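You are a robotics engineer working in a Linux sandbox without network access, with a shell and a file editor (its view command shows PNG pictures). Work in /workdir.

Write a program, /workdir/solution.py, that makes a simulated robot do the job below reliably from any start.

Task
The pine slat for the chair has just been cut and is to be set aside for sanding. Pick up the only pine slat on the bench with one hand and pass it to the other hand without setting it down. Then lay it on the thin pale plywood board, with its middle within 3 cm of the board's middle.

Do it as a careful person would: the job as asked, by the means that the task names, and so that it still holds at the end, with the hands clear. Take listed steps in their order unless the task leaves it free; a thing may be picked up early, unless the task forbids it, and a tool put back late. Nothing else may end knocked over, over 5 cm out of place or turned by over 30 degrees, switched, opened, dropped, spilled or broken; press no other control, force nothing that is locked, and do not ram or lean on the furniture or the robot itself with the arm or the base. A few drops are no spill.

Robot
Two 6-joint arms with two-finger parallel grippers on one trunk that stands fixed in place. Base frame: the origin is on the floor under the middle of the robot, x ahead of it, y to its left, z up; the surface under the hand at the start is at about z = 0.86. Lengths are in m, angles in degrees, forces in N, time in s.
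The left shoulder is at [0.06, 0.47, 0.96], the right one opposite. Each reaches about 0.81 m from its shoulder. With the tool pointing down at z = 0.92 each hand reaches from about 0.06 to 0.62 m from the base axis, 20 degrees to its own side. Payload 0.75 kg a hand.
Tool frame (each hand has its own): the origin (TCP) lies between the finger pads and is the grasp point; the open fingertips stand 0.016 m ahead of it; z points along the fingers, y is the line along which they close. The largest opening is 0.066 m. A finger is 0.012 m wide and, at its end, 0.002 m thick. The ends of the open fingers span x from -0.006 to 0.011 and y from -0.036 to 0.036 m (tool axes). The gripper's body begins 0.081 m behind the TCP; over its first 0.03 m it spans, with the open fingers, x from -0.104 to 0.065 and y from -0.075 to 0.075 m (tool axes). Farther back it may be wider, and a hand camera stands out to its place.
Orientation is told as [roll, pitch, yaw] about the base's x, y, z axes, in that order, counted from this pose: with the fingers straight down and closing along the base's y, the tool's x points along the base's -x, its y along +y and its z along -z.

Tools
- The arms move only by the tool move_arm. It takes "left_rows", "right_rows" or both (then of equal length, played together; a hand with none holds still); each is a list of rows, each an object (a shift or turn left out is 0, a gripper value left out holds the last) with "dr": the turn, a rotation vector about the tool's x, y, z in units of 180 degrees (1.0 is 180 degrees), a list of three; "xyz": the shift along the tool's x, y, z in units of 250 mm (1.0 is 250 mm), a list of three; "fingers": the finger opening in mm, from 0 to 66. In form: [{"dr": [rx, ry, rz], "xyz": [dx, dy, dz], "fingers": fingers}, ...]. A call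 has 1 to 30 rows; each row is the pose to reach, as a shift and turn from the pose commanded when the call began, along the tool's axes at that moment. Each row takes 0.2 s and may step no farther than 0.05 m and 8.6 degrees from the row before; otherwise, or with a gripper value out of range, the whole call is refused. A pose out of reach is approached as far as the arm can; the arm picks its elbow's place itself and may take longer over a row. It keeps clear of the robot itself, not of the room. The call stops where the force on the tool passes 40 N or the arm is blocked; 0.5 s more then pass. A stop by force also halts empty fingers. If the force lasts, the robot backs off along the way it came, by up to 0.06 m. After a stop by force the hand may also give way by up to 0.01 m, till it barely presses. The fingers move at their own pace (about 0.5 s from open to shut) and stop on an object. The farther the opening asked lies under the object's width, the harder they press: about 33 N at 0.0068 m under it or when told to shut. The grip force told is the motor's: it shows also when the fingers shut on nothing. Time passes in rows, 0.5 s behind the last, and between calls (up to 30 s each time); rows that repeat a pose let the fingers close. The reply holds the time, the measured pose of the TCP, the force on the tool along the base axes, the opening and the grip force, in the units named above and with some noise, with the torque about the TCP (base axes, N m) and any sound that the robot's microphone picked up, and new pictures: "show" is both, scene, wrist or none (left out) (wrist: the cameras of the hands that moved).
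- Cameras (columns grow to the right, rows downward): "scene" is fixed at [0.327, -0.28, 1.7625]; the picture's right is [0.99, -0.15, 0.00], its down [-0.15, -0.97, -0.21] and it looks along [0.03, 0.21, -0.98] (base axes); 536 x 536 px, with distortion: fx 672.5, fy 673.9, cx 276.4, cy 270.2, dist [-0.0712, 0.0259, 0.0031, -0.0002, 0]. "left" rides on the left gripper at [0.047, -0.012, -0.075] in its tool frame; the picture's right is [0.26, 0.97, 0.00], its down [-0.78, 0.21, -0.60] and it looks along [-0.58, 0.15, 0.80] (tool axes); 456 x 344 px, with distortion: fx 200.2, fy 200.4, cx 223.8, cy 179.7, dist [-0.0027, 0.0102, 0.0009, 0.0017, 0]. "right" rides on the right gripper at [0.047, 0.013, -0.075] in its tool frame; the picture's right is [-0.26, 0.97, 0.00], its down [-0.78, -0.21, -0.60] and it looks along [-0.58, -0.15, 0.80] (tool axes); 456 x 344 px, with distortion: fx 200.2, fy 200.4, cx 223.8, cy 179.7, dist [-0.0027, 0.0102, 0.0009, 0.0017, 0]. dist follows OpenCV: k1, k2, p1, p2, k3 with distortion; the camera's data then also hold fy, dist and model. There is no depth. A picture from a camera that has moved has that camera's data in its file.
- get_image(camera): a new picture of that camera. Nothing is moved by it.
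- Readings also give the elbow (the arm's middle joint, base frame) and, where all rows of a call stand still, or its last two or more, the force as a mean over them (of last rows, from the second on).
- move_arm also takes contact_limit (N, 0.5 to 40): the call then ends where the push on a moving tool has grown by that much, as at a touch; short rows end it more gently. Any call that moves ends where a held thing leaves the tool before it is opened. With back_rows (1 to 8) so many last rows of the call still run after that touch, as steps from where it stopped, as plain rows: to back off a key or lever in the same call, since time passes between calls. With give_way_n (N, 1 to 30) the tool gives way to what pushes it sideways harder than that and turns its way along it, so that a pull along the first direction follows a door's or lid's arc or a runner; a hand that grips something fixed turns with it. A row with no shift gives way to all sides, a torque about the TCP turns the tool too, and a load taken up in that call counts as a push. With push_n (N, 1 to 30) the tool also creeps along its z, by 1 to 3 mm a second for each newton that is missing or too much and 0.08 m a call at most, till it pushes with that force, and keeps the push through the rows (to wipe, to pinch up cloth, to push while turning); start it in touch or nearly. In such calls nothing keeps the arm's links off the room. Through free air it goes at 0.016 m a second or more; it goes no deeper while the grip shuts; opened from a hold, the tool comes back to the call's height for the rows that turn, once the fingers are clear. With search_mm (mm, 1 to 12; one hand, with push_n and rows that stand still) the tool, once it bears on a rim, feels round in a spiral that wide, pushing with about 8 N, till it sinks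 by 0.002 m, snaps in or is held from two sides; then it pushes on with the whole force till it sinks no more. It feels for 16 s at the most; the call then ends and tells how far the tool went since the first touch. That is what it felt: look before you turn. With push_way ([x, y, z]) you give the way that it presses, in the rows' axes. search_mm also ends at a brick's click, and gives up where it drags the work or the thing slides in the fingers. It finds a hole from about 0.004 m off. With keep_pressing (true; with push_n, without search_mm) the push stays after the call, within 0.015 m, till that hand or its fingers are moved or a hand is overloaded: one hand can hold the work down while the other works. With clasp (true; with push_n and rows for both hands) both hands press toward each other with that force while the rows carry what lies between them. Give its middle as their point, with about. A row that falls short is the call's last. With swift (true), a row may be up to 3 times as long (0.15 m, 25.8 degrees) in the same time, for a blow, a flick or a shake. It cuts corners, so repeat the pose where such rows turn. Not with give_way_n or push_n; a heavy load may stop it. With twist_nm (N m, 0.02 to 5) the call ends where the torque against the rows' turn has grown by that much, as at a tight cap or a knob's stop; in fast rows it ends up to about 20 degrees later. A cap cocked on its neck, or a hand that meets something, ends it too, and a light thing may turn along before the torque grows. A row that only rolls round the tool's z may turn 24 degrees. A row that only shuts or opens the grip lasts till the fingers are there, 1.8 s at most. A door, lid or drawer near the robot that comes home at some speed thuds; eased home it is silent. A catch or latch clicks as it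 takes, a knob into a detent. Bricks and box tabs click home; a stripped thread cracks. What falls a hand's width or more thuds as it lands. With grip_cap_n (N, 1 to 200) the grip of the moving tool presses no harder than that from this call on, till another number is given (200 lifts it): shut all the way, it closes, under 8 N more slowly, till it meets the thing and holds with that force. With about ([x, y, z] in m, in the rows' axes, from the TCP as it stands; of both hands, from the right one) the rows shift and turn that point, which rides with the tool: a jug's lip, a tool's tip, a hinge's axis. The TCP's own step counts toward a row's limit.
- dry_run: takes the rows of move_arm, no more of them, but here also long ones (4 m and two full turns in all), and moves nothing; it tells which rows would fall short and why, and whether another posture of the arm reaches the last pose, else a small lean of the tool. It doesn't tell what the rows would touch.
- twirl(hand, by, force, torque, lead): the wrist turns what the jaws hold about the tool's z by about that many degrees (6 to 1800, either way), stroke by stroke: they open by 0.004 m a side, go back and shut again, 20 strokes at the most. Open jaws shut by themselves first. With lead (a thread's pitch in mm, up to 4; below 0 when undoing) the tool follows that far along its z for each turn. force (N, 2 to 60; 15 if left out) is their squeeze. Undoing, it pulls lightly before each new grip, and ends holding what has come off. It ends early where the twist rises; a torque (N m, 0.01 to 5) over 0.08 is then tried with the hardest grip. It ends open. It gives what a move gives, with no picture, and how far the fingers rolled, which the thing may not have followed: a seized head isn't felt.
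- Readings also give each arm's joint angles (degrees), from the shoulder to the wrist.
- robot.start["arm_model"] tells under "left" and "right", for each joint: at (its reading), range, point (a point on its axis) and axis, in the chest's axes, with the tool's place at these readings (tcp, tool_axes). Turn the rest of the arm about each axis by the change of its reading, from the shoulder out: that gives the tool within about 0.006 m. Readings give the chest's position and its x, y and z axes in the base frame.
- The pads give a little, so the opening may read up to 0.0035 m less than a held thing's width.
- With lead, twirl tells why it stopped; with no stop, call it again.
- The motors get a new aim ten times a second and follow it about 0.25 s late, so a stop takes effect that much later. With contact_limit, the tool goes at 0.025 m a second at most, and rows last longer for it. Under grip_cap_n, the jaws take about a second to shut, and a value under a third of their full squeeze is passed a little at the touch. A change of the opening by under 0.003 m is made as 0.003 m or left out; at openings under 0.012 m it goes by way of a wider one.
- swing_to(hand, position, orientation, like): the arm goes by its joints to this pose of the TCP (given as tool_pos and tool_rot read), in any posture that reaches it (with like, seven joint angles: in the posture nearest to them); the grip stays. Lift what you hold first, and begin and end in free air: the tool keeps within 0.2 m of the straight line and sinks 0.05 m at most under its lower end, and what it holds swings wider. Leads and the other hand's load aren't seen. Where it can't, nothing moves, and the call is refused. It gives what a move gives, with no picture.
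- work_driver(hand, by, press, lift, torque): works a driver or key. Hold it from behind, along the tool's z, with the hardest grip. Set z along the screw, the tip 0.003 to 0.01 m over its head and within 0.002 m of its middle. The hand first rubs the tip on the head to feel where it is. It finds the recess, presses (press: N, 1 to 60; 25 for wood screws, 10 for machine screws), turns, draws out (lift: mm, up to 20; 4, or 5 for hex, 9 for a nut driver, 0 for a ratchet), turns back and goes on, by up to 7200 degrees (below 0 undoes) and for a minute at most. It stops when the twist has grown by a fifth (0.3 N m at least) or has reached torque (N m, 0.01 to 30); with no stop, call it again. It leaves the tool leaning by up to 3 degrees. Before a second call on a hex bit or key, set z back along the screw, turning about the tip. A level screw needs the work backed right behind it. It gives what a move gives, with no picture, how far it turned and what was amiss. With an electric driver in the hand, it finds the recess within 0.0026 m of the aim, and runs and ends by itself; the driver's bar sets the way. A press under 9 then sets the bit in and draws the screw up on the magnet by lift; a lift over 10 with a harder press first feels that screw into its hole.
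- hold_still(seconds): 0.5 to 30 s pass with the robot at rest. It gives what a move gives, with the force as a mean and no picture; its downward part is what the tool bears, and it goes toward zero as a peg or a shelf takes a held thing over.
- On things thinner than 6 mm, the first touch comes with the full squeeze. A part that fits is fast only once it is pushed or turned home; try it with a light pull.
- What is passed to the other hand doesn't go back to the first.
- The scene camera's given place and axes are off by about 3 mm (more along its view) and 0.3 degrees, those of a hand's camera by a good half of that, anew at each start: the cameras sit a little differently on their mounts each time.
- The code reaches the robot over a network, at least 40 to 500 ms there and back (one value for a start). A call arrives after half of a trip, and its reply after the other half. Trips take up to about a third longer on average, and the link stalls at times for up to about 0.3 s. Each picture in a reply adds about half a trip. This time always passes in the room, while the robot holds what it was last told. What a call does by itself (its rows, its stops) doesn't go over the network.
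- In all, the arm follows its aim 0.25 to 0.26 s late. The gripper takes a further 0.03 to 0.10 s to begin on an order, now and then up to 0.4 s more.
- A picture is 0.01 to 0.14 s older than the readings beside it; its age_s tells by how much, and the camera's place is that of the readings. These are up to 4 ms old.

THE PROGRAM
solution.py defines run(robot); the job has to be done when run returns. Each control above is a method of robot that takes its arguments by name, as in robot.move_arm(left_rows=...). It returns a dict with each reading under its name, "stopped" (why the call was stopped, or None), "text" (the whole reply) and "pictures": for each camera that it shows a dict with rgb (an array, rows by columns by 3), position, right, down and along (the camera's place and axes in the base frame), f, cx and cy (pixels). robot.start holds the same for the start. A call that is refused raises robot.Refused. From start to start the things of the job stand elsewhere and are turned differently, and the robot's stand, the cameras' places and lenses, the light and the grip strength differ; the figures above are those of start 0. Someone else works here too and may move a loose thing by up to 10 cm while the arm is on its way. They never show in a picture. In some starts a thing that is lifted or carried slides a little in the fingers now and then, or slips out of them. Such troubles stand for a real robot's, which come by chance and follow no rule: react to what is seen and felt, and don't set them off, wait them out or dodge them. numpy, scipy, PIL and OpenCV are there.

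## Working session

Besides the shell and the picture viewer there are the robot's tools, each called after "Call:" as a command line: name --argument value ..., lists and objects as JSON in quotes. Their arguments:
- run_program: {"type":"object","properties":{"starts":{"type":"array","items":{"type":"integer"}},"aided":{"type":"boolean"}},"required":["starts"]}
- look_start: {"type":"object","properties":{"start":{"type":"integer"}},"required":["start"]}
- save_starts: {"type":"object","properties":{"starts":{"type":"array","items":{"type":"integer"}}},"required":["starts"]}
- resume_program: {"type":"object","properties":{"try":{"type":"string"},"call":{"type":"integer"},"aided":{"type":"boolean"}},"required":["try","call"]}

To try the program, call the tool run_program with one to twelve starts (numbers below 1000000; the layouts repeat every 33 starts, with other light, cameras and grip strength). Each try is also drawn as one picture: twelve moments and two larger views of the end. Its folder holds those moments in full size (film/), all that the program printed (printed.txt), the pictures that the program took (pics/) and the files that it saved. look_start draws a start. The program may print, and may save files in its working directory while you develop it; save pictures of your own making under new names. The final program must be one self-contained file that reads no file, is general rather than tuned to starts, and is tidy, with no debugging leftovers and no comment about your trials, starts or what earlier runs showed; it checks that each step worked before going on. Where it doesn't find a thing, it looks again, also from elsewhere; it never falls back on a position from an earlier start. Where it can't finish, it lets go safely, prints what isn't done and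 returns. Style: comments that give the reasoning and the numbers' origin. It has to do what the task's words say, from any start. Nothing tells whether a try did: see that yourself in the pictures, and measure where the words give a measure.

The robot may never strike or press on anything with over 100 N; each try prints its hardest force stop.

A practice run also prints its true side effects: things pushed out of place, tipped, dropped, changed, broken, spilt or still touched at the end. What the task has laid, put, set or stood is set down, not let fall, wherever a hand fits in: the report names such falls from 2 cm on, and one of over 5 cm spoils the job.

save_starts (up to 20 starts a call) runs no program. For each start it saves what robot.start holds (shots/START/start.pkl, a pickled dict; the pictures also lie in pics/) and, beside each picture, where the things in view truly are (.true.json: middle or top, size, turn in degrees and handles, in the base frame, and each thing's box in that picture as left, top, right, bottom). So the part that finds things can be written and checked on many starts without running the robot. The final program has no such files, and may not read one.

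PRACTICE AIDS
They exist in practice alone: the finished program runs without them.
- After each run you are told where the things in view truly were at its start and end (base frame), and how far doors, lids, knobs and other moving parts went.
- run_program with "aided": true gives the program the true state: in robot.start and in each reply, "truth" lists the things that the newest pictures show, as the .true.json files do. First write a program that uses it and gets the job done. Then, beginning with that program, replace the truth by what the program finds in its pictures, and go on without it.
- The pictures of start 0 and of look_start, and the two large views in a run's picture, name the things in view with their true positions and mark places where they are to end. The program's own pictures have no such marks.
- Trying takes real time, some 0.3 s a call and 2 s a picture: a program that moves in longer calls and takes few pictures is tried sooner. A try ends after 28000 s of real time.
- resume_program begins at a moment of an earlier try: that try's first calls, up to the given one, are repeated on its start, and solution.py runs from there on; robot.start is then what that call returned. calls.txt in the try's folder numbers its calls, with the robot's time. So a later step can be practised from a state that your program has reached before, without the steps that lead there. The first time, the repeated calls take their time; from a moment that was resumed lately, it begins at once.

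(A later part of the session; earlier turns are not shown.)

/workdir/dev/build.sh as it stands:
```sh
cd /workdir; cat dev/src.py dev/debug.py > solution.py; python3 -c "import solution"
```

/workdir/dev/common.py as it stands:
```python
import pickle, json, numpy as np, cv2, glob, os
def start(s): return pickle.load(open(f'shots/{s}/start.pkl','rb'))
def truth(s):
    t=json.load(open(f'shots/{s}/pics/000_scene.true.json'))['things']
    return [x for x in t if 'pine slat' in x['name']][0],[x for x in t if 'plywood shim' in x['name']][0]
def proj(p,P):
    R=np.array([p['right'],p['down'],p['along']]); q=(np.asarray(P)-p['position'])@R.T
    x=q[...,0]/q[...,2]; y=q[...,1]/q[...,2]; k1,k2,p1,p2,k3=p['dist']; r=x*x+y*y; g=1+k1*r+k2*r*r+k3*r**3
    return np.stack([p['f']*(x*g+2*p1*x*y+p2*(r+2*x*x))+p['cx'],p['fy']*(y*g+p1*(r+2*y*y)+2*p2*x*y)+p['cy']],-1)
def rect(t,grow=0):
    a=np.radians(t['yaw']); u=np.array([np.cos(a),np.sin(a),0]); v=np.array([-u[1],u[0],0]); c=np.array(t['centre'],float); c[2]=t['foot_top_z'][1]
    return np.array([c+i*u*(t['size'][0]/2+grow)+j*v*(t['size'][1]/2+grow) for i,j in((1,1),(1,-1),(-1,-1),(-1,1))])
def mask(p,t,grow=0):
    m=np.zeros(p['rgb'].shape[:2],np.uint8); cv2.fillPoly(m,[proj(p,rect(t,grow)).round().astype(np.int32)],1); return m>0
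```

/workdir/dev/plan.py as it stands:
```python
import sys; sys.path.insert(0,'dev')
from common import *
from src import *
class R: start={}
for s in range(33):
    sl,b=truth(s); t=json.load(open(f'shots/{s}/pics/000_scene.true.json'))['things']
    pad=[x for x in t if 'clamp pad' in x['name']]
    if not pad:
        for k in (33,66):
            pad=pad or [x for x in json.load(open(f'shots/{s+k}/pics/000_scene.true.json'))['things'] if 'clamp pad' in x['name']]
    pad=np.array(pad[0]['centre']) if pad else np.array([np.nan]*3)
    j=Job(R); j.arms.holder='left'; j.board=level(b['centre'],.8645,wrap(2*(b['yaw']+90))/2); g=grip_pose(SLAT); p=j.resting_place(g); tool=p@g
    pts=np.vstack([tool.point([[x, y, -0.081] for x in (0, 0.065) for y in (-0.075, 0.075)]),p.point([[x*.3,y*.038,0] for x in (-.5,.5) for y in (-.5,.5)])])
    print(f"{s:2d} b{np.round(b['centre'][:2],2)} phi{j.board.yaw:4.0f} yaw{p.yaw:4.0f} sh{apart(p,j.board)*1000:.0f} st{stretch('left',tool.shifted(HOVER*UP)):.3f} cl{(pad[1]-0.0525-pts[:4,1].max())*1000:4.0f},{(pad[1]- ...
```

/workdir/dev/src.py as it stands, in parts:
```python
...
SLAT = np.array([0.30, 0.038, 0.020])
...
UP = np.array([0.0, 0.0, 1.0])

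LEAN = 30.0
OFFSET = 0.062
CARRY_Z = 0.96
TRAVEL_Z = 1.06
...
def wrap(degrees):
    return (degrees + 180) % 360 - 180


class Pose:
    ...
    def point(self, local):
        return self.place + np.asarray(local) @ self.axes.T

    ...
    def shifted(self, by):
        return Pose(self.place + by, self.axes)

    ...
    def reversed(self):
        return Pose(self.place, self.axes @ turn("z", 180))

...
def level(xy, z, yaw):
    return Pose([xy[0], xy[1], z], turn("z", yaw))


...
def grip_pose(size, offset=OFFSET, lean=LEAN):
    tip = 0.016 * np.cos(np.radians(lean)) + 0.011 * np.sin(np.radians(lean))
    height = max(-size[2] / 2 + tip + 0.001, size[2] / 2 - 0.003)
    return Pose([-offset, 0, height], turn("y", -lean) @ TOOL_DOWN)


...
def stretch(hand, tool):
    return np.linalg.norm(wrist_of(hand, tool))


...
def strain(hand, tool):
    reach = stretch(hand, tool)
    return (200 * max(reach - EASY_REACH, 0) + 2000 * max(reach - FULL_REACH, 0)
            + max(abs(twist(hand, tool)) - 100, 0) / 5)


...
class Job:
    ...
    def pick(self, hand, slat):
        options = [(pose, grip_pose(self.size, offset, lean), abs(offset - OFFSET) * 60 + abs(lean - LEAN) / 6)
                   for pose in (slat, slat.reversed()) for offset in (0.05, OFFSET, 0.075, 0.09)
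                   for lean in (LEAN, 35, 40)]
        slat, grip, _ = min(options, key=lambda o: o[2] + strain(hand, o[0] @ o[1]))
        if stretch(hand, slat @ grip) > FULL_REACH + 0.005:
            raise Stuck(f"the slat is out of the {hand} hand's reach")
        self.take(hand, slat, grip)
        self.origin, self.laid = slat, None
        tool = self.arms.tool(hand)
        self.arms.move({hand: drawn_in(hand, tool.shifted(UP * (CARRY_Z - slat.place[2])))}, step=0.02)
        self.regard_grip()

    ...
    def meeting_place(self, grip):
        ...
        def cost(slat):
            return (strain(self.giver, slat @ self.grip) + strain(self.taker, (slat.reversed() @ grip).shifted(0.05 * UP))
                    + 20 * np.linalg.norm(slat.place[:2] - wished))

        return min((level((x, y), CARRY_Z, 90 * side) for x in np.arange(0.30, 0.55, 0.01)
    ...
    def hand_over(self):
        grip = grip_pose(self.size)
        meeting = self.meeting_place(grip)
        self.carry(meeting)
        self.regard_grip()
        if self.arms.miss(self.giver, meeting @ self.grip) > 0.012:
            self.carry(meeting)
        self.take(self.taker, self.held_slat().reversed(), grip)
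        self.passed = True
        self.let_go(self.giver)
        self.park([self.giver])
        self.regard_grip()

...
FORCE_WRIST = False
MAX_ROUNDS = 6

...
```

```bash
cd /workdir && sed -i 's/^class R: start={}/class R: start={}; Refused=RuntimeError/' dev/plan.py && python3 - <<'E'
import re
s=open('dev/plan.py').read()
s=s.replace("g=grip_pose(SLAT);","g=grip_pose(SLAT,float(sys.argv[1]),float(sys.argv[2]));")
open('dev/plan.py','w').write(s)
E
python3 dev/plan.py 0.062 30; echo; echo; python3 dev/plan.py 0.045 35; echo; cat shots/2/pics/000_scene.true.json | python3 -c "
import json,sys
for t in json.load(sys.stdin)['things']: print({k:v for k,v in t.items() if k in ('name','centre','size','yaw','foot_top_z')})"
```

```text
 0 b[ 0.41 -0.03] phi -16 yaw  -3 sh0 st0.546 cl  32,  88 |  1 b[0.46 0.05] phi  14 yaw  26 sh0 st0.571 cl 111,  49
 2 b[0.52 0.03] phi   6 yaw  11 sh0 st0.572 cl  48,  55 |  3 b[0.49 0.04] phi  -1 yaw  12 sh0 st0.554 cl  43,  48
 4 b[ 0.52 -0.02] phi -15 yaw  -8 sh0 st0.577 cl  14,  71 |  5 b[0.51 0.02] phi -29 yaw -17 sh0 st0.519 cl  49, 106
 6 b[0.46 0.11] phi  -2 yaw  10 sh0 st0.481 cl  21,  30 |  7 b[0.46 0.04] phi  -8 yaw   4 sh0 st0.528 cl  32,  68
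 8 b[ 0.36 -0.01] phi  11 yaw  18 sh0 st0.574 cl  60,  33 |  9 b[ 0.46 -0.  ] phi  17 yaw  12 sh0 st0.579 cl  88,  91
10 b[0.37 0.07] phi   2 yaw  14 sh0 st0.486 cl  68,  59 | 11 b[ 0.37 -0.  ] phi  11 yaw  21 sh0 st0.571 cl 102,  64
12 b[0.55 0.11] phi   0 yaw  12 sh0 st0.536 cl  21,  21 | 13 b[0.55 0.06] phi   0 yaw  12 sh0 st0.574 cl  22,  22
14 b[0.46 0.02] phi  -9 yaw   4 sh0 st0.538 cl  48,  88 | 15 b[ 0.5 -0. ] phi  11 yaw   3 sh0 st0.577 cl  21,  61
16 b[0.45 0.06] phi   0 yaw  12 sh0 st0.522 cl  22,  22 | 17 b[ 0.47 -0.06] phi  -1 yaw  -1 sh0 st0.596 cl  65, 121
18 b[0.55 0.11] phi   0 yaw  12 sh0 st0.536 cl  21,  21 | 19 b[0.46 0.05] phi   2 yaw  14 sh0 st0.540 cl  86,  77
20 b[0.5  0.06] phi   0 yaw  12 sh0 st0.546 cl  22,  22 | 21 b[0.42 0.01] phi  29 yaw  21 sh0 st0.579 cl  95,  55
22 b[ 0.45 -0.03] phi -16 yaw  -3 sh0 st0.558 cl  78, 134 | 23 b[ 0.48 -0.01] phi  -3 yaw   4 sh0 st0.577 cl  30,  66
24 b[0.41 0.06] phi -24 yaw -12 sh0 st0.444 cl  15,  72 | 25 b[0.41 0.02] phi  -3 yaw  10 sh0 st0.538 cl  62,  76
26 b[0.54 0.  ] phi -34 yaw -22 sh0 st0.539 cl   3,  58 | 27 b[0.49 0.02] phi  -8 yaw   4 sh0 st0.555 cl 101, 137
28 b[ 0.48 -0.02] phi -17 yaw  -4 sh0 st0.561 cl  20,  77 | 29 b[0.5  0.01] phi  -2 yaw   8 sh0 st0.572 cl  60,  81
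30 b[0.44 0.06] phi   9 yaw  22 sh0 st0.543 cl  45,   5 | 31 b[0.44 0.04] phi  -9 yaw   4 sh0 st0.515 cl  28,  68
32 b[0.43 0.03] phi  10 yaw  22 sh0 st0.565 cl 123,  79 | 

 0 b[ 0.41 -0.03] phi -16 yaw  -3 sh0 st0.545 cl  33,  88 |  1 b[0.46 0.05] phi  14 yaw  26 sh0 st0.569 cl 106,  49
 2 b[0.52 0.03] phi   6 yaw  11 sh0 st0.571 cl  46,  55 |  3 b[0.49 0.04] phi  -1 yaw  12 sh0 st0.553 cl  41,  48
 4 b[ 0.52 -0.02] phi -15 yaw  -8 sh0 st0.576 cl  16,  71 |  5 b[0.51 0.02] phi -29 yaw -17 sh0 st0.519 cl  53, 106
 6 b[0.46 0.11] phi  -2 yaw  10 sh0 st0.479 cl  19,  30 |  7 b[0.46 0.04] phi  -8 yaw   4 sh0 st0.526 cl  31,  68
 8 b[ 0.36 -0.01] phi  11 yaw  18 sh0 st0.572 cl  56,  33 |  9 b[ 0.46 -0.  ] phi  17 yaw  12 sh0 st0.577 cl  86,  91
10 b[0.37 0.07] phi   2 yaw  14 sh0 st0.483 cl  65,  59 | 11 b[ 0.37 -0.  ] phi  11 yaw  24 sh0 st0.575 cl 103,  58
12 b[0.55 0.11] phi   0 yaw  12 sh0 st0.535 cl  19,  21 | 13 b[0.55 0.06] phi   0 yaw  12 sh0 st0.573 cl  20,  22
14 b[0.46 0.02] phi  -9 yaw   4 sh0 st0.537 cl  47,  88 | 15 b[ 0.5 -0. ] phi  11 yaw   3 sh0 st0.576 cl  20,  61
16 b[0.45 0.06] phi   0 yaw  12 sh0 st0.520 cl  20,  22 | 17 b[ 0.47 -0.06] phi  -1 yaw  -6 sh0 st0.583 cl  53, 108
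18 b[0.55 0.11] phi   0 yaw  12 sh0 st0.535 cl  19,  21 | 19 b[0.46 0.05] phi   2 yaw  14 sh0 st0.538 cl  83,  77
20 b[0.5  0.06] phi   0 yaw  12 sh0 st0.545 cl  20,  22 | 21 b[0.42 0.01] phi  29 yaw  21 sh0 st0.577 cl  91,  55
22 b[ 0.45 -0.03] phi -16 yaw  -3 sh0 st0.557 cl  79, 134 | 23 b[ 0.48 -0.01] phi  -3 yaw   4 sh0 st0.575 cl  29,  66
24 b[0.41 0.06] phi -24 yaw -12 sh0 st0.443 cl  18,  72 | 25 b[0.41 0.02] phi  -3 yaw  10 sh0 st0.536 cl  61,  76
26 b[0.54 0.  ] phi -34 yaw -22 sh0 st0.538 cl   8,  58 | 27 b[0.49 0.02] phi  -8 yaw   4 sh0 st0.554 cl 100, 137
28 b[ 0.48 -0.02] phi -17 yaw  -4 sh0 st0.560 cl  21,  77 | 29 b[0.5  0.01] phi  -2 yaw  10 sh0 st0.577 cl  63,  74
30 b[0.44 0.06] phi   9 yaw  22 sh0 st0.541 cl  41,   5 | 31 b[0.44 0.04] phi  -9 yaw   4 sh0 st0.513 cl  27,  68
32 b[0.43 0.03] phi  10 yaw  22 sh0 st0.562 cl 119,  79 | 
{'name': 'rough cut pine slat', 'centre': [0.684, -0.247, 0.87], 'size': [0.3, 0.038, 0.02], 'yaw': -22.0, 'foot_top_z': [0.86, 0.88]}
{'name': 'plywood shim', 'centre': [0.516, 0.033, 0.864], 'size': [0.14, 0.27, 0.009], 'yaw': 96.0, 'foot_top_z': [0.86, 0.869]}
{'name': 'spare clamp pad', 'centre': [0.575, 0.188, 0.974], 'size': [0.022, 0.016, 0.008], 'yaw': -65.0, 'foot_top_z': [0.97, 0.977]}
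{'name': 'pine offcut', 'centre': [0.765, -0.9, 0.87], 'size': [0.034, 0.038, 0.02], 'yaw': -70.0, 'foot_top_z': [0.86, 0.88]}
{'name': 'lacing cord', 'centre': [0.801, -0.712, 0.863]}
{'name': 'pine offcut', 'centre': [0.775, -0.97, 0.87], 'size': [0.05, 0.038, 0.02], 'yaw': -125.0, 'foot_top_z': [0.86, 0.88]}
```

```bash
cd /workdir && python3 - <<'E'
s=open('dev/src.py').read()
s=s.replace("LEAN = 30.0\nOFFSET = 0.062\n","LEAN = 35.0\nOFFSET = 0.058\nFRONT = np.array([-0.104, 0.0, -0.081])\nHAND_GAP = 0.025\n")
s=s.replace("""abs(offset - OFFSET) * 60 + abs(lean - LEAN) / 6)
                   for pose in (slat, slat.reversed()) for offset in (0.05, OFFSET, 0.075, 0.09)
                   for lean in (LEAN, 35, 40)]""","""abs(offset - OFFSET) * 150 + abs(lean - LEAN) / 6)
                   for pose in (slat, slat.reversed()) for offset in (0.045, OFFSET, 0.07, 0.085)
                   for lean in (LEAN, 40)]""")
s=s.replace("""        grip = grip_pose(self.size)
        meeting = self.meeting_place(grip)
""","""        offset = self.grip.point(FRONT)[0] + HAND_GAP + grip_pose(self.size, 0).point(FRONT)[0]
        grip = grip_pose(self.size, max(offset, 0.035))
        meeting = self.meeting_place(grip)
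""")
s=s.replace("""                    + 20 * np.linalg.norm(slat.place[:2] - wished))
""","""                    + 20 * np.linalg.norm(slat.place[:2] - wished) + 200 * max((slat.place[1] - wished[1]) * side - 0.04, 0))
""")
open('dev/src.py','w').write(s)
E
cat > dev/plan2.py <<'E'
import sys; sys.path.insert(0,'dev')
from common import *
from src import *
class R: start={}; Refused=RuntimeError
for s in range(33):
    sl,b=truth(s); t=json.load(open(f'shots/{s}/pics/000_scene.true.json'))['things']
    pad=[x for x in t if 'clamp pad' in x['name']]
    if not pad:
        for k in (33,66):
            pad=pad or [x for x in json.load(open(f'shots/{s+k}/pics/000_scene.true.json'))['things'] if 'clamp pad' in x['name']]
    pad=np.array(pad[0]['centre']) if pad else np.array([np.nan]*3)
    j=Job(R); j.board=level(b['centre'],.8645,wrap(2*(b['yaw']+90))/2)
    slat=level(sl['centre'],.87,sl['yaw']); hand='right'
    options = [(pose, grip_pose(SLAT, offset, lean), abs(offset - OFFSET) * 150 + abs(lean - LEAN) / 6,offset,lean)
                   for pose in (slat, slat.reversed()) for offset in (0.045, OFFSET, 0.07, 0.085)
                   for lean in (LEAN, 40)]
    slat, j.grip, _,off,lean = min(options, key=lambda o: o[2] + strain(hand, o[0] @ o[1]))
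    offset = j.grip.point(FRONT)[0] + HAND_GAP + grip_pose(SLAT, 0).point(FRONT)[0]
    g=grip_pose(SLAT,max(offset,.035))
    m=j.meeting_place(g)
    print(f"{s:2d} s{np.round(sl['centre'][:2],2)} b{np.round(b['centre'][:2],2)} off{off} l{lean:.0f} st{stretch('right',slat@j.grip):.3f} toff{offset:.3f} meet{np.round(m.place[:2],2)} stR{stretch('right',m@j.grip):.3f} stL{stretch('left',(m.reversed()@g).shifted(.05*UP)):.3f} cl{(pad[1]-0.0525-m.place[1]-.15)*1000:4.0f} padx{pad[0]:.2f}")
E
python3 dev/plan2.py
```

```text
 0 s[ 0.44 -0.23] b[ 0.41 -0.03] off0.058 l35 st0.382 toff0.044 meet[ 0.33 -0.14] stR0.358 stL0.571 cl  74 padx0.47
 1 s[ 0.43 -0.17] b[0.46 0.05] off0.058 l35 st0.429 toff0.044 meet[ 0.43 -0.06] stR0.473 stL0.570 cl  95 padx0.47
 2 s[ 0.68 -0.25] b[0.52 0.03] off0.058 l35 st0.552 toff0.044 meet[ 0.42 -0.07] stR0.460 stL0.570 cl  55 padx0.57
 3 s[ 0.53 -0.24] b[0.49 0.04] off0.058 l35 st0.436 toff0.044 meet[ 0.42 -0.07] stR0.460 stL0.570 cl  55 padx0.53
 4 s[ 0.5  -0.22] b[ 0.52 -0.02] off0.058 l35 st0.428 toff0.044 meet[ 0.35 -0.13] stR0.377 stL0.573 cl  64 padx0.53
 5 s[ 0.57 -0.22] b[0.51 0.02] off0.058 l35 st0.480 toff0.044 meet[ 0.4  -0.09] stR0.435 stL0.571 cl 124 padx0.57
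 6 s[ 0.6  -0.15] b[0.46 0.11] off0.058 l35 st0.545 toff0.044 meet[ 0.46 -0.03] stR0.512 stL0.571 cl  65 padx0.53
 7 s[ 0.46 -0.14] b[0.46 0.04] off0.058 l35 st0.467 toff0.044 meet[ 0.42 -0.07] stR0.460 stL0.570 cl  55 padx0.47
 8 s[ 0.55 -0.23] b[ 0.36 -0.01] off0.058 l35 st0.458 toff0.044 meet[ 0.35 -0.13] stR0.377 stL0.573 cl  64 padx0.47
 9 s[ 0.48 -0.21] b[ 0.46 -0.  ] off0.058 l35 st0.425 toff0.044 meet[ 0.38 -0.11] stR0.410 stL0.574 cl  95 padx0.53
10 s[ 0.46 -0.18] b[0.37 0.07] off0.058 l35 st0.438 toff0.044 meet[ 0.37 -0.07] stR0.422 stL0.540 cl 105 padx0.47
11 s[ 0.55 -0.22] b[ 0.37 -0.  ] off0.058 l35 st0.458 toff0.044 meet[ 0.35 -0.13] stR0.377 stL0.573 cl 114 padx0.47
12 s[ 0.57 -0.14] b[0.55 0.11] off0.058 l35 st0.540 toff0.044 meet[0.49 0.01] stR0.556 stL0.571 cl  24 padx0.57
13 s[ 0.54 -0.11] b[0.55 0.06] off0.058 l35 st0.537 toff0.044 meet[ 0.45 -0.04] stR0.499 stL0.570 cl  25 padx0.57
14 s[ 0.66 -0.24] b[0.46 0.02] off0.058 l35 st0.541 toff0.044 meet[ 0.4  -0.09] stR0.435 stL0.571 cl  75 padx0.57
15 s[ 0.5  -0.23] b[ 0.5 -0. ] off0.058 l35 st0.421 toff0.044 meet[ 0.38 -0.11] stR0.410 stL0.574 cl  44 padx0.53
16 s[ 0.47 -0.1 ] b[0.45 0.06] off0.058 l35 st0.504 toff0.044 meet[ 0.43 -0.06] stR0.473 stL0.570 cl  45 padx0.47
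17 s[ 0.58 -0.26] b[ 0.47 -0.06] off0.058 l35 st0.465 toff0.044 meet[ 0.3  -0.16] stR0.327 stL0.574 cl  94 padx0.57
18 s[ 0.54 -0.1 ] b[0.55 0.11] off0.058 l35 st0.552 toff0.044 meet[0.49 0.01] stR0.556 stL0.571 cl  24 padx0.57
19 s[ 0.58 -0.12] b[0.46 0.05] off0.058 l35 st0.553 toff0.044 meet[ 0.43 -0.06] stR0.473 stL0.570 cl  95 padx0.47
20 s[ 0.6  -0.26] b[0.5  0.06] off0.058 l35 st0.471 toff0.044 meet[ 0.45 -0.04] stR0.499 stL0.570 cl  25 padx0.53
21 s[ 0.53 -0.23] b[0.42 0.01] off0.058 l35 st0.442 toff0.044 meet[ 0.39 -0.1 ] stR0.422 stL0.573 cl  84 padx0.47
22 s[ 0.42 -0.22] b[ 0.45 -0.03] off0.058 l35 st0.381 toff0.044 meet[ 0.35 -0.13] stR0.377 stL0.573 cl 114 padx0.47
23 s[ 0.56 -0.18] b[ 0.48 -0.01] off0.058 l35 st0.500 toff0.044 meet[ 0.36 -0.12] stR0.390 stL0.571 cl  54 padx0.57
24 s[ 0.53 -0.16] b[0.41 0.06] off0.058 l35 st0.494 toff0.044 meet[ 0.41 -0.08] stR0.447 stL0.571 cl 115 padx0.47
25 s[ 0.47 -0.17] b[0.41 0.02] off0.058 l35 st0.453 toff0.044 meet[ 0.39 -0.1 ] stR0.422 stL0.573 cl  84 padx0.53
26 s[ 0.6  -0.22] b[0.54 0.  ] off0.058 l35 st0.502 toff0.044 meet[ 0.39 -0.1 ] stR0.422 stL0.573 cl  85 padx0.57
27 s[ 0.46 -0.21] b[0.49 0.02] off0.058 l35 st0.411 toff0.044 meet[ 0.4  -0.09] stR0.435 stL0.571 cl 124 padx0.53
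28 s[ 0.52 -0.26] b[ 0.48 -0.02] off0.058 l35 st0.412 toff0.044 meet[ 0.35 -0.13] stR0.377 stL0.573 cl  65 padx0.53
29 s[ 0.52 -0.16] b[0.5  0.01] off0.058 l35 st0.482 toff0.044 meet[ 0.4  -0.09] stR0.435 stL0.571 cl  74 padx0.53
30 s[ 0.69 -0.2 ] b[0.44 0.06] off0.058 l40 st0.577 toff0.033 meet[ 0.42 -0.06] stR0.454 stL0.570 cl  44 padx0.57
31 s[ 0.46 -0.2 ] b[0.44 0.04] off0.058 l35 st0.424 toff0.044 meet[ 0.42 -0.07] stR0.460 stL0.570 cl  54 padx0.47
32 s[ 0.58 -0.2 ] b[0.43 0.03] off0.058 l35 st0.499 toff0.044 meet[ 0.41 -0.08] stR0.447 stL0.571 cl 115 padx0.53
```

```bash
cd /workdir && sed -i 's/^MAX_ROUNDS = 6/MAX_ROUNDS = 8/' dev/src.py && sh dev/build.sh && echo ok
```

```text
ok
```

Call:
run_program --starts '[117,112,103,98,25,73,26,30,2,101]' --aided true

```text
start 117: the program ran to its end; ended at 103 s after 52 calls; force stops 0; side effects: none; picture: runs/016_start117/film.png
truly, at the start (base frame, m): rough cut pine slat middle [0.544, -0.096, 0.87], turned -22.0 degrees; plywood shim middle [0.554, 0.112, 0.864], turned -90.0 degrees; spare clamp pad middle [0.575, 0.238, 0.974], turned -65.0 degrees; steel lacing needle middle [0.679, -0.568, 0.863], turned 90.0 degrees; filler tub lid middle [0.682, 0.415, 0.972], turned -60.0 degrees; white pail middle [0.68, 0.278, 0.903], turned -90.0 degrees; alcohol bottle cap middle [0.66, 0.525, 1.014], turned -55.0 degrees; wood filler tub middle [0.682, 0.415, 0.917], turned -60.0 degrees; rubbing alcohol bottle middle [0.66, 0.525, 0.939], turned -55.0 degrees
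truly, at the end (base frame, m): rough cut pine slat middle [0.565, 0.115, 0.879], turned -161.0 degrees; plywood shim middle [0.552, 0.113, 0.864], turned -90.0 degrees; spare clamp pad middle [0.575, 0.238, 0.974], turned -65.0 degrees; alcohol bottle cap middle [0.66, 0.525, 1.014], turned -55.0 degrees; filler tub lid middle [0.682, 0.415, 0.972], turned -60.0 degrees; rubbing alcohol bottle middle [0.66, 0.525, 0.939], turned -55.0 degrees; wood filler tub middle [0.682, 0.415, 0.917], turned -60.0 degrees
truly, parts that move: bar clamp jaw slides from -16 (shut) to 227 (open) mm: -0.6 at the start, -0.6 to -0.6 on the way, -0.6 at the end; bar clamp jaw slides from -10 (shut) to 230 (open) mm: -0.6 at the start, -0.6 to -0.6 on the way, -0.6 at the end; bar clamp screw handle turns from -180 (shut) to 1440 (open) degrees: 0 at the start, 0 to 0 on the way, 0 at the end; bar clamp screw handle turns from -180 (shut) to 1440 (open) degrees: 0 at the start, 0 to 0 on the way, 0 at the end; bar clamp screw handle turns from -180 (shut) to 1440 (open) degrees: 0 at the start, 0 to 0 on the way, 0 at the end; spindle slides from -2 (shut) to 13 (open) mm: 0 at the start, 0 to 0 on the way, 0 at the end
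Done.

start 112: the program ran to its end; ended at 110 s after 50 calls; force stops 0; side effects: none; picture: runs/016_start112/film.png
truly, at the start (base frame, m): rough cut pine slat middle [0.536, -0.109, 0.87], turned -22.0 degrees; plywood shim middle [0.554, 0.062, 0.864], turned -90.0 degrees; spare clamp pad middle [0.575, 0.187, 0.974], turned -65.0 degrees; steel lacing needle middle [0.679, -0.618, 0.863], turned 90.0 degrees; white pail middle [0.68, 0.228, 0.903], turned -90.0 degrees; filler tub lid middle [0.682, 0.365, 0.972], turned -60.0 degrees
truly, at the end (base frame, m): rough cut pine slat middle [0.553, 0.05, 0.879], turned -168.0 degrees; plywood shim middle [0.555, 0.053, 0.864], turned -89.0 degrees; spare clamp pad middle [0.575, 0.187, 0.974], turned -65.0 degrees; filler tub lid middle [0.682, 0.365, 0.972], turned -60.0 degrees; wood filler tub middle [0.682, 0.365, 0.917], turned -60.0 degrees
truly, parts that move: toolbox latch turns from 0 (shut) to 100 (open) degrees: 0 at the start, 0 to 0 on the way, 0 at the end; bar clamp jaw slides from -16 (shut) to 227 (open) mm: -0.6 at the start, -0.6 to -0.6 on the way, -0.6 at the end; bar clamp jaw slides from -10 (shut) to 230 (open) mm: -0.6 at the start, -0.6 to -0.6 on the way, -0.6 at the end; bar clamp screw handle turns from -180 (shut) to 1440 (open) degrees: 0 at the start, 0 to 0 on the way, 0 at the end
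Done.

start 103: the program ran to its end; ended at 103 s after 51 calls; force stops 0; side effects: none; picture: runs/016_start103/film.png
truly, at the start (base frame, m): rough cut pine slat middle [0.497, -0.22, 0.87], turned -22.0 degrees; plywood shim middle [0.517, -0.025, 0.864], turned -104.0 degrees; spare clamp pad middle [0.525, 0.138, 0.974], turned -65.0 degrees; white pail middle [0.63, 0.178, 0.903], turned -90.0 degrees; filler tub lid middle [0.632, 0.315, 0.972], turned -60.0 degrees; wood filler tub middle [0.632, 0.315, 0.917], turned -60.0 degrees
truly, at the end (base frame, m): rough cut pine slat middle [0.518, -0.035, 0.879], turned 173.0 degrees; plywood shim middle [0.516, -0.027, 0.864], turned -104.0 degrees; spare clamp pad middle [0.525, 0.138, 0.974], turned -65.0 degrees
truly, parts that move: toolbox latch turns from 0 (shut) to 100 (open) degrees: 0 at the start, 0 to 0 on the way, 0 at the end; toolbox lid turns from 0 (shut) to 105 (open) degrees: -0 at the start, -0 to -0 on the way, -0 at the end; toolbox handle turns from 0 (shut) to 90 (open) degrees: -0 at the start, -0 to -0 on the way, -0 at the end; blue spray bottle trigger turns from 0 (shut) to 22 (open) degrees: -0 at the start, -0 to -0 on the way, -0 at the end
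Done.

start 98: the program ran to its end; ended at 138 s after 54 calls; force stops 0; side effects: none; picture: runs/016_start98/film.png
truly, at the start (base frame, m): rough cut pine slat middle [0.579, -0.199, 0.87], turned -22.0 degrees; plywood shim middle [0.43, 0.032, 0.864], turned 100.0 degrees; spare clamp pad middle [0.525, 0.238, 0.974], turned -65.0 degrees; steel lacing needle middle [0.629, -0.568, 0.863], turned 90.0 degrees; white pail middle [0.63, 0.278, 0.903], turned -90.0 degrees; filler tub lid middle [0.632, 0.415, 0.972], turned -60.0 degrees; wood filler tub middle [0.632, 0.415, 0.917], turned -60.0 degrees; pine offcut middle [0.715, -0.85, 0.87], turned -70.0 degrees
truly, at the end (base frame, m): rough cut pine slat middle [0.434, 0.028, 0.879], turned -161.0 degrees; plywood shim middle [0.43, 0.032, 0.864], turned 100.0 degrees; spare clamp pad middle [0.525, 0.238, 0.974], turned -65.0 degrees; filler tub lid middle [0.632, 0.415, 0.972], turned -60.0 degrees; wood filler tub middle [0.632, 0.415, 0.917], turned -60.0 degrees; white pail middle [0.63, 0.278, 0.903], turned -90.0 degrees; steel lacing needle middle [0.629, -0.568, 0.863], turned 90.0 degrees
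truly, parts that move: toolbox latch turns from 0 (shut) to 100 (open) degrees: 0 at the start, 0 to 0 on the way, 0 at the end; toolbox handle turns from 0 (shut) to 90 (open) degrees: -0 at the start, -0 to -0 on the way, -0 at the end
Done.

start 25: the program ran to its end; ended at 284 s after 104 calls; force stops 0; side effects: none; picture: runs/016_start25/film.png
truly, at the start (base frame, m): rough cut pine slat middle [0.47, -0.166, 0.87], turned -22.0 degrees; plywood shim middle [0.413, 0.015, 0.864], turned -93.0 degrees; spare clamp pad middle [0.525, 0.187, 0.974], turned -65.0 degrees; white pail middle [0.63, 0.228, 0.903], turned -90.0 degrees
truly, at the end (base frame, m): rough cut pine slat middle [0.414, 0.015, 0.879], turned -171.0 degrees; plywood shim middle [0.411, 0.019, 0.864], turned -94.0 degrees; spare clamp pad middle [0.525, 0.187, 0.974], turned -65.0 degrees; wood filler tub middle [0.632, 0.365, 0.917], turned -60.0 degrees; white pail middle [0.63, 0.228, 0.903], turned -90.0 degrees
truly, parts that move: toolbox latch turns from 0 (shut) to 100 (open) degrees: 0 at the start, 0 to 0 on the way, 0 at the end; toolbox handle turns from 0 (shut) to 90 (open) degrees: -0 at the start, -0 to -0 on the way, -0 at the end; toolbox lid turns from 0 (shut) to 105 (open) degrees: -0 at the start, -0 to -0 on the way, -0 at the end; blue spray bottle trigger turns from 0 (shut) to 22 (open) degrees: -0 at the start, -0 to -0 on the way, -0 at the end
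Setback: the left hand's camera does not show the slat where it should be
Setback: the left hand's camera does not show the slat where it should be
Setback: the left hand's camera does not show the slat where it should be
Setback: the left hand's camera does not show the slat where it should be
Setback: the left hand's camera does not show the slat where it should be
Setback: the left hand's camera does not show the slat where it should be
Setback: the left hand's camera does not show the slat where it should be
Not done: too many setbacks

start 73: the program ran to its end; ended at 368 s after 106 calls; force stops 0; side effects: none; picture: runs/016_start73/film.png
truly, at the start (base frame, m): rough cut pine slat middle [0.461, -0.144, 0.87], turned -22.0 degrees; plywood shim middle [0.465, 0.037, 0.864], turned -98.0 degrees; spare clamp pad middle [0.475, 0.188, 0.974], turned -65.0 degrees; white pail middle [0.58, 0.228, 0.903], turned -90.0 degrees; steel lacing needle middle [0.579, -0.618, 0.863], turned 90.0 degrees; filler tub lid middle [0.582, 0.365, 0.972], turned -60.0 degrees; wood filler tub middle [0.582, 0.365, 0.917], turned -60.0 degrees; lacing cord middle [0.701, -0.712, 0.863]; grey shop rag middle [0.698, 0.034, 0.874], its own corners [[0.624, 0.096, 0.88], [0.677, 0.035, 0.861], [0.735, -0.052, 0.861], [0.774, 0.068, 0.872]], 40% lying open; pine offcut middle [0.665, -0.9, 0.87], turned -70.0 degrees; rubbing alcohol bottle middle [0.56, 0.475, 0.939], turned -55.0 degrees; bar clamp middle [0.687, 0.371, 1.029], turned 39.0 degrees; bar clamp jaw middle [0.679, 0.365, 0.934], slid to -0.0006 (shut -0.016, open 0.227); bar clamp middle [0.707, 0.347, 1.027], turned 35.0 degrees; bar clamp jaw middle [0.698, 0.341, 0.928], slid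 to -0.0006 (shut -0.01, open 0.23)
truly, at the end (base frame, m): rough cut pine slat middle [0.474, 0.014, 0.879], turned -175.0 degrees; plywood shim middle [0.465, 0.031, 0.864], turned -97.0 degrees; alcohol bottle cap middle [0.56, 0.475, 1.014], turned -55.0 degrees; spare clamp pad middle [0.475, 0.188, 0.974], turned -65.0 degrees; filler tub lid middle [0.582, 0.365, 0.972], turned -60.0 degrees; rubbing alcohol bottle middle [0.56, 0.475, 0.939], turned -55.0 degrees; toolbox latch middle [0.563, 0.593, 1.009], turned to 0.0 degrees (shut 0.0, open 100.0); wood filler tub middle [0.582, 0.365, 0.917], turned -60.0 degrees; toolbox handle middle [0.567, 0.658, 1.072], turned to -0.0 degrees (shut 0.0, open 90.0); white pail middle [0.58, 0.228, 0.903], turned -90.0 degrees; toolbox lid middle [0.569, 0.7, 1.049], turned to -0.0 degrees (shut 0.0, open 105.0); blue spray bottle middle [0.644, 0.513, 0.976], turned -166.0 degrees; bar clamp middle [0.687, 0.371, 1.029], turned 39.0 degrees; steel lacing needle middle [0.579, -0.618, 0.863], turned 90.0 degrees; black toolbox middle [0.569, 0.7, 0.927], turned -4.0 degrees; bar clamp middle [0.707, 0.347, 1.027], turned 35.0 degrees
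truly, parts that move: bar clamp jaw slides from -16 (shut) to 227 (open) mm: -0.6 at the start, -0.6 to -0.6 on the way, -0.6 at the end; bar clamp jaw slides from -10 (shut) to 230 (open) mm: -0.6 at the start, -0.6 to -0.6 on the way, -0.6 at the end; bar clamp screw handle turns from -180 (shut) to 1440 (open) degrees: 0 at the start, 0 to 0 on the way, 0 at the end; toolbox latch turns from 0 (shut) to 100 (open) degrees: 0 at the start, 0 to 0 on the way, 0 at the end; toolbox handle turns from 0 (shut) to 90 (open) degrees: -0 at the start, -0 to -0 on the way, -0 at the end; blue spray bottle trigger turns from 0 (shut) to 22 (open) degrees: -0 at the start, -0 to -0 on the way, -0 at the end; toolbox lid turns from 0 (shut) to 105 (open) degrees: -0 at the start, -0 to -0 on the way, -0 at the end; bar clamp screw handle turns from -180 (shut) to 1440 (open) degrees: 0 at the start, 0 to 0 on the way, 0 at the end
Setback: the slat's near end is not where it was
Setback: the slat's near end is not where it was
Setback: the slat's near end is not where it was
Setback: the slat's near end is not where it was
Setback: the slat's near end is not where it was
Setback: the slat's near end is not where it was
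Setback: the slat's near end is not where it was
Not done: too many setbacks

start 26: the program ran to its end; ended at 122 s after 53 calls; force stops 0; side effects: none; picture: runs/016_start26/film.png
truly, at the start (base frame, m): rough cut pine slat middle [0.599, -0.216, 0.87], turned -22.0 degrees; plywood shim middle [0.535, 0.005, 0.864], turned -124.0 degrees; spare clamp pad middle [0.575, 0.188, 0.974], turned -65.0 degrees; white pail middle [0.68, 0.228, 0.903], turned -90.0 degrees; steel lacing needle middle [0.679, -0.618, 0.863], turned 90.0 degrees; filler tub lid middle [0.682, 0.365, 0.972], turned -60.0 degrees; wood filler tub middle [0.682, 0.365, 0.917], turned -60.0 degrees
truly, at the end (base frame, m): rough cut pine slat middle [0.541, 0.004, 0.879], turned 158.0 degrees; plywood shim middle [0.534, 0.006, 0.864], turned -124.0 degrees; spare clamp pad middle [0.575, 0.188, 0.974], turned -65.0 degrees; filler tub lid middle [0.682, 0.365, 0.972], turned -60.0 degrees; wood filler tub middle [0.682, 0.365, 0.917], turned -60.0 degrees
truly, parts that move: bar clamp jaw slides from -10 (shut) to 230 (open) mm: -0.6 at the start, -0.6 to -0.6 on the way, -0.6 at the end; bar clamp jaw slides from -16 (shut) to 227 (open) mm: -0.6 at the start, -0.6 to -0.6 on the way, -0.6 at the end
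Done.

start 30: the program ran to its end; ended at 88 s after 44 calls; force stops 0; side effects: none; picture: runs/016_start30/film.png
truly, at the start (base frame, m): rough cut pine slat middle [0.694, -0.2, 0.87], turned -22.0 degrees; plywood shim middle [0.438, 0.057, 0.864], turned 99.0 degrees; spare clamp pad middle [0.575, 0.187, 0.974], turned -65.0 degrees; steel lacing needle middle [0.679, -0.618, 0.863], turned 90.0 degrees; filler tub lid middle [0.682, 0.365, 0.972], turned -60.0 degrees; white pail middle [0.68, 0.228, 0.903], turned -90.0 degrees; wood filler tub middle [0.682, 0.365, 0.917], turned -60.0 degrees; alcohol bottle cap middle [0.66, 0.475, 1.014], turned -55.0 degrees; rubbing alcohol bottle middle [0.66, 0.475, 0.939], turned -55.0 degrees
truly, at the end (base frame, m): rough cut pine slat middle [0.444, 0.055, 0.879], turned -158.0 degrees; plywood shim middle [0.438, 0.057, 0.864], turned 99.0 degrees; spare clamp pad middle [0.575, 0.187, 0.974], turned -65.0 degrees; filler tub lid middle [0.682, 0.365, 0.972], turned -60.0 degrees; rubbing alcohol bottle middle [0.66, 0.475, 0.939], turned -55.0 degrees; wood filler tub middle [0.682, 0.365, 0.917], turned -60.0 degrees
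truly, parts that move: toolbox latch turns from 0 (shut) to 100 (open) degrees: 0 at the start, 0 to 0 on the way, 0 at the end
Done.

start 2: the program ran to its end; ended at 94 s after 47 calls; force stops 0; side effects: none; picture: runs/016_start2/film.png
truly, at the start (base frame, m): rough cut pine slat middle [0.684, -0.247, 0.87], turned -22.0 degrees; plywood shim middle [0.516, 0.033, 0.864], turned 96.0 degrees; spare clamp pad middle [0.575, 0.188, 0.974], turned -65.0 degrees; pine offcut middle [0.765, -0.9, 0.87], turned -70.0 degrees; lacing cord middle [0.801, -0.712, 0.863]; pine offcut middle [0.775, -0.97, 0.87], turned -125.0 degrees
truly, at the end (base frame, m): rough cut pine slat middle [0.522, 0.022, 0.879], turned -167.0 degrees; plywood shim middle [0.518, 0.027, 0.864], turned 97.0 degrees; spare clamp pad middle [0.575, 0.188, 0.974], turned -65.0 degrees; alcohol bottle cap middle [0.66, 0.475, 1.014], turned -55.0 degrees; filler tub lid middle [0.682, 0.365, 0.972], turned -60.0 degrees; rubbing alcohol bottle middle [0.66, 0.475, 0.939], turned -55.0 degrees; toolbox latch middle [0.663, 0.593, 1.009], turned to 0.0 degrees (shut 0.0, open 100.0); wood filler tub middle [0.682, 0.365, 0.917], turned -60.0 degrees
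truly, parts that move: toolbox latch turns from 0 (shut) to 100 (open) degrees: 0 at the start, 0 to 0 on the way, 0 at the end
Done.

start 101: the program ran to its end; ended at 93 s after 46 calls; force stops 0; side effects: none; picture: runs/016_start101/film.png
truly, at the start (base frame, m): rough cut pine slat middle [0.684, -0.247, 0.87], turned -22.0 degrees; plywood shim middle [0.516, 0.033, 0.864], turned 96.0 degrees; spare clamp pad middle [0.575, 0.188, 0.974], turned -65.0 degrees; pine offcut middle [0.765, -0.9, 0.87], turned -70.0 degrees; lacing cord middle [0.801, -0.712, 0.863]; pine offcut middle [0.775, -0.97, 0.87], turned -125.0 degrees; filler tub lid middle [0.682, 0.365, 0.972], turned -60.0 degrees; white pail middle [0.68, 0.228, 0.903], turned -90.0 degrees
truly, at the end (base frame, m): rough cut pine slat middle [0.516, 0.022, 0.879], turned -168.0 degrees; plywood shim middle [0.516, 0.033, 0.864], turned 96.0 degrees; spare clamp pad middle [0.575, 0.188, 0.974], turned -65.0 degrees; alcohol bottle cap middle [0.66, 0.475, 1.014], turned -55.0 degrees; filler tub lid middle [0.682, 0.365, 0.972], turned -60.0 degrees; rubbing alcohol bottle middle [0.66, 0.475, 0.939], turned -55.0 degrees; wood filler tub middle [0.682, 0.365, 0.917], turned -60.0 degrees
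truly, parts that move: toolbox latch turns from 0 (shut) to 100 (open) degrees: 0 at the start, 0 to 0 on the way, 0 at the end
Done.
```

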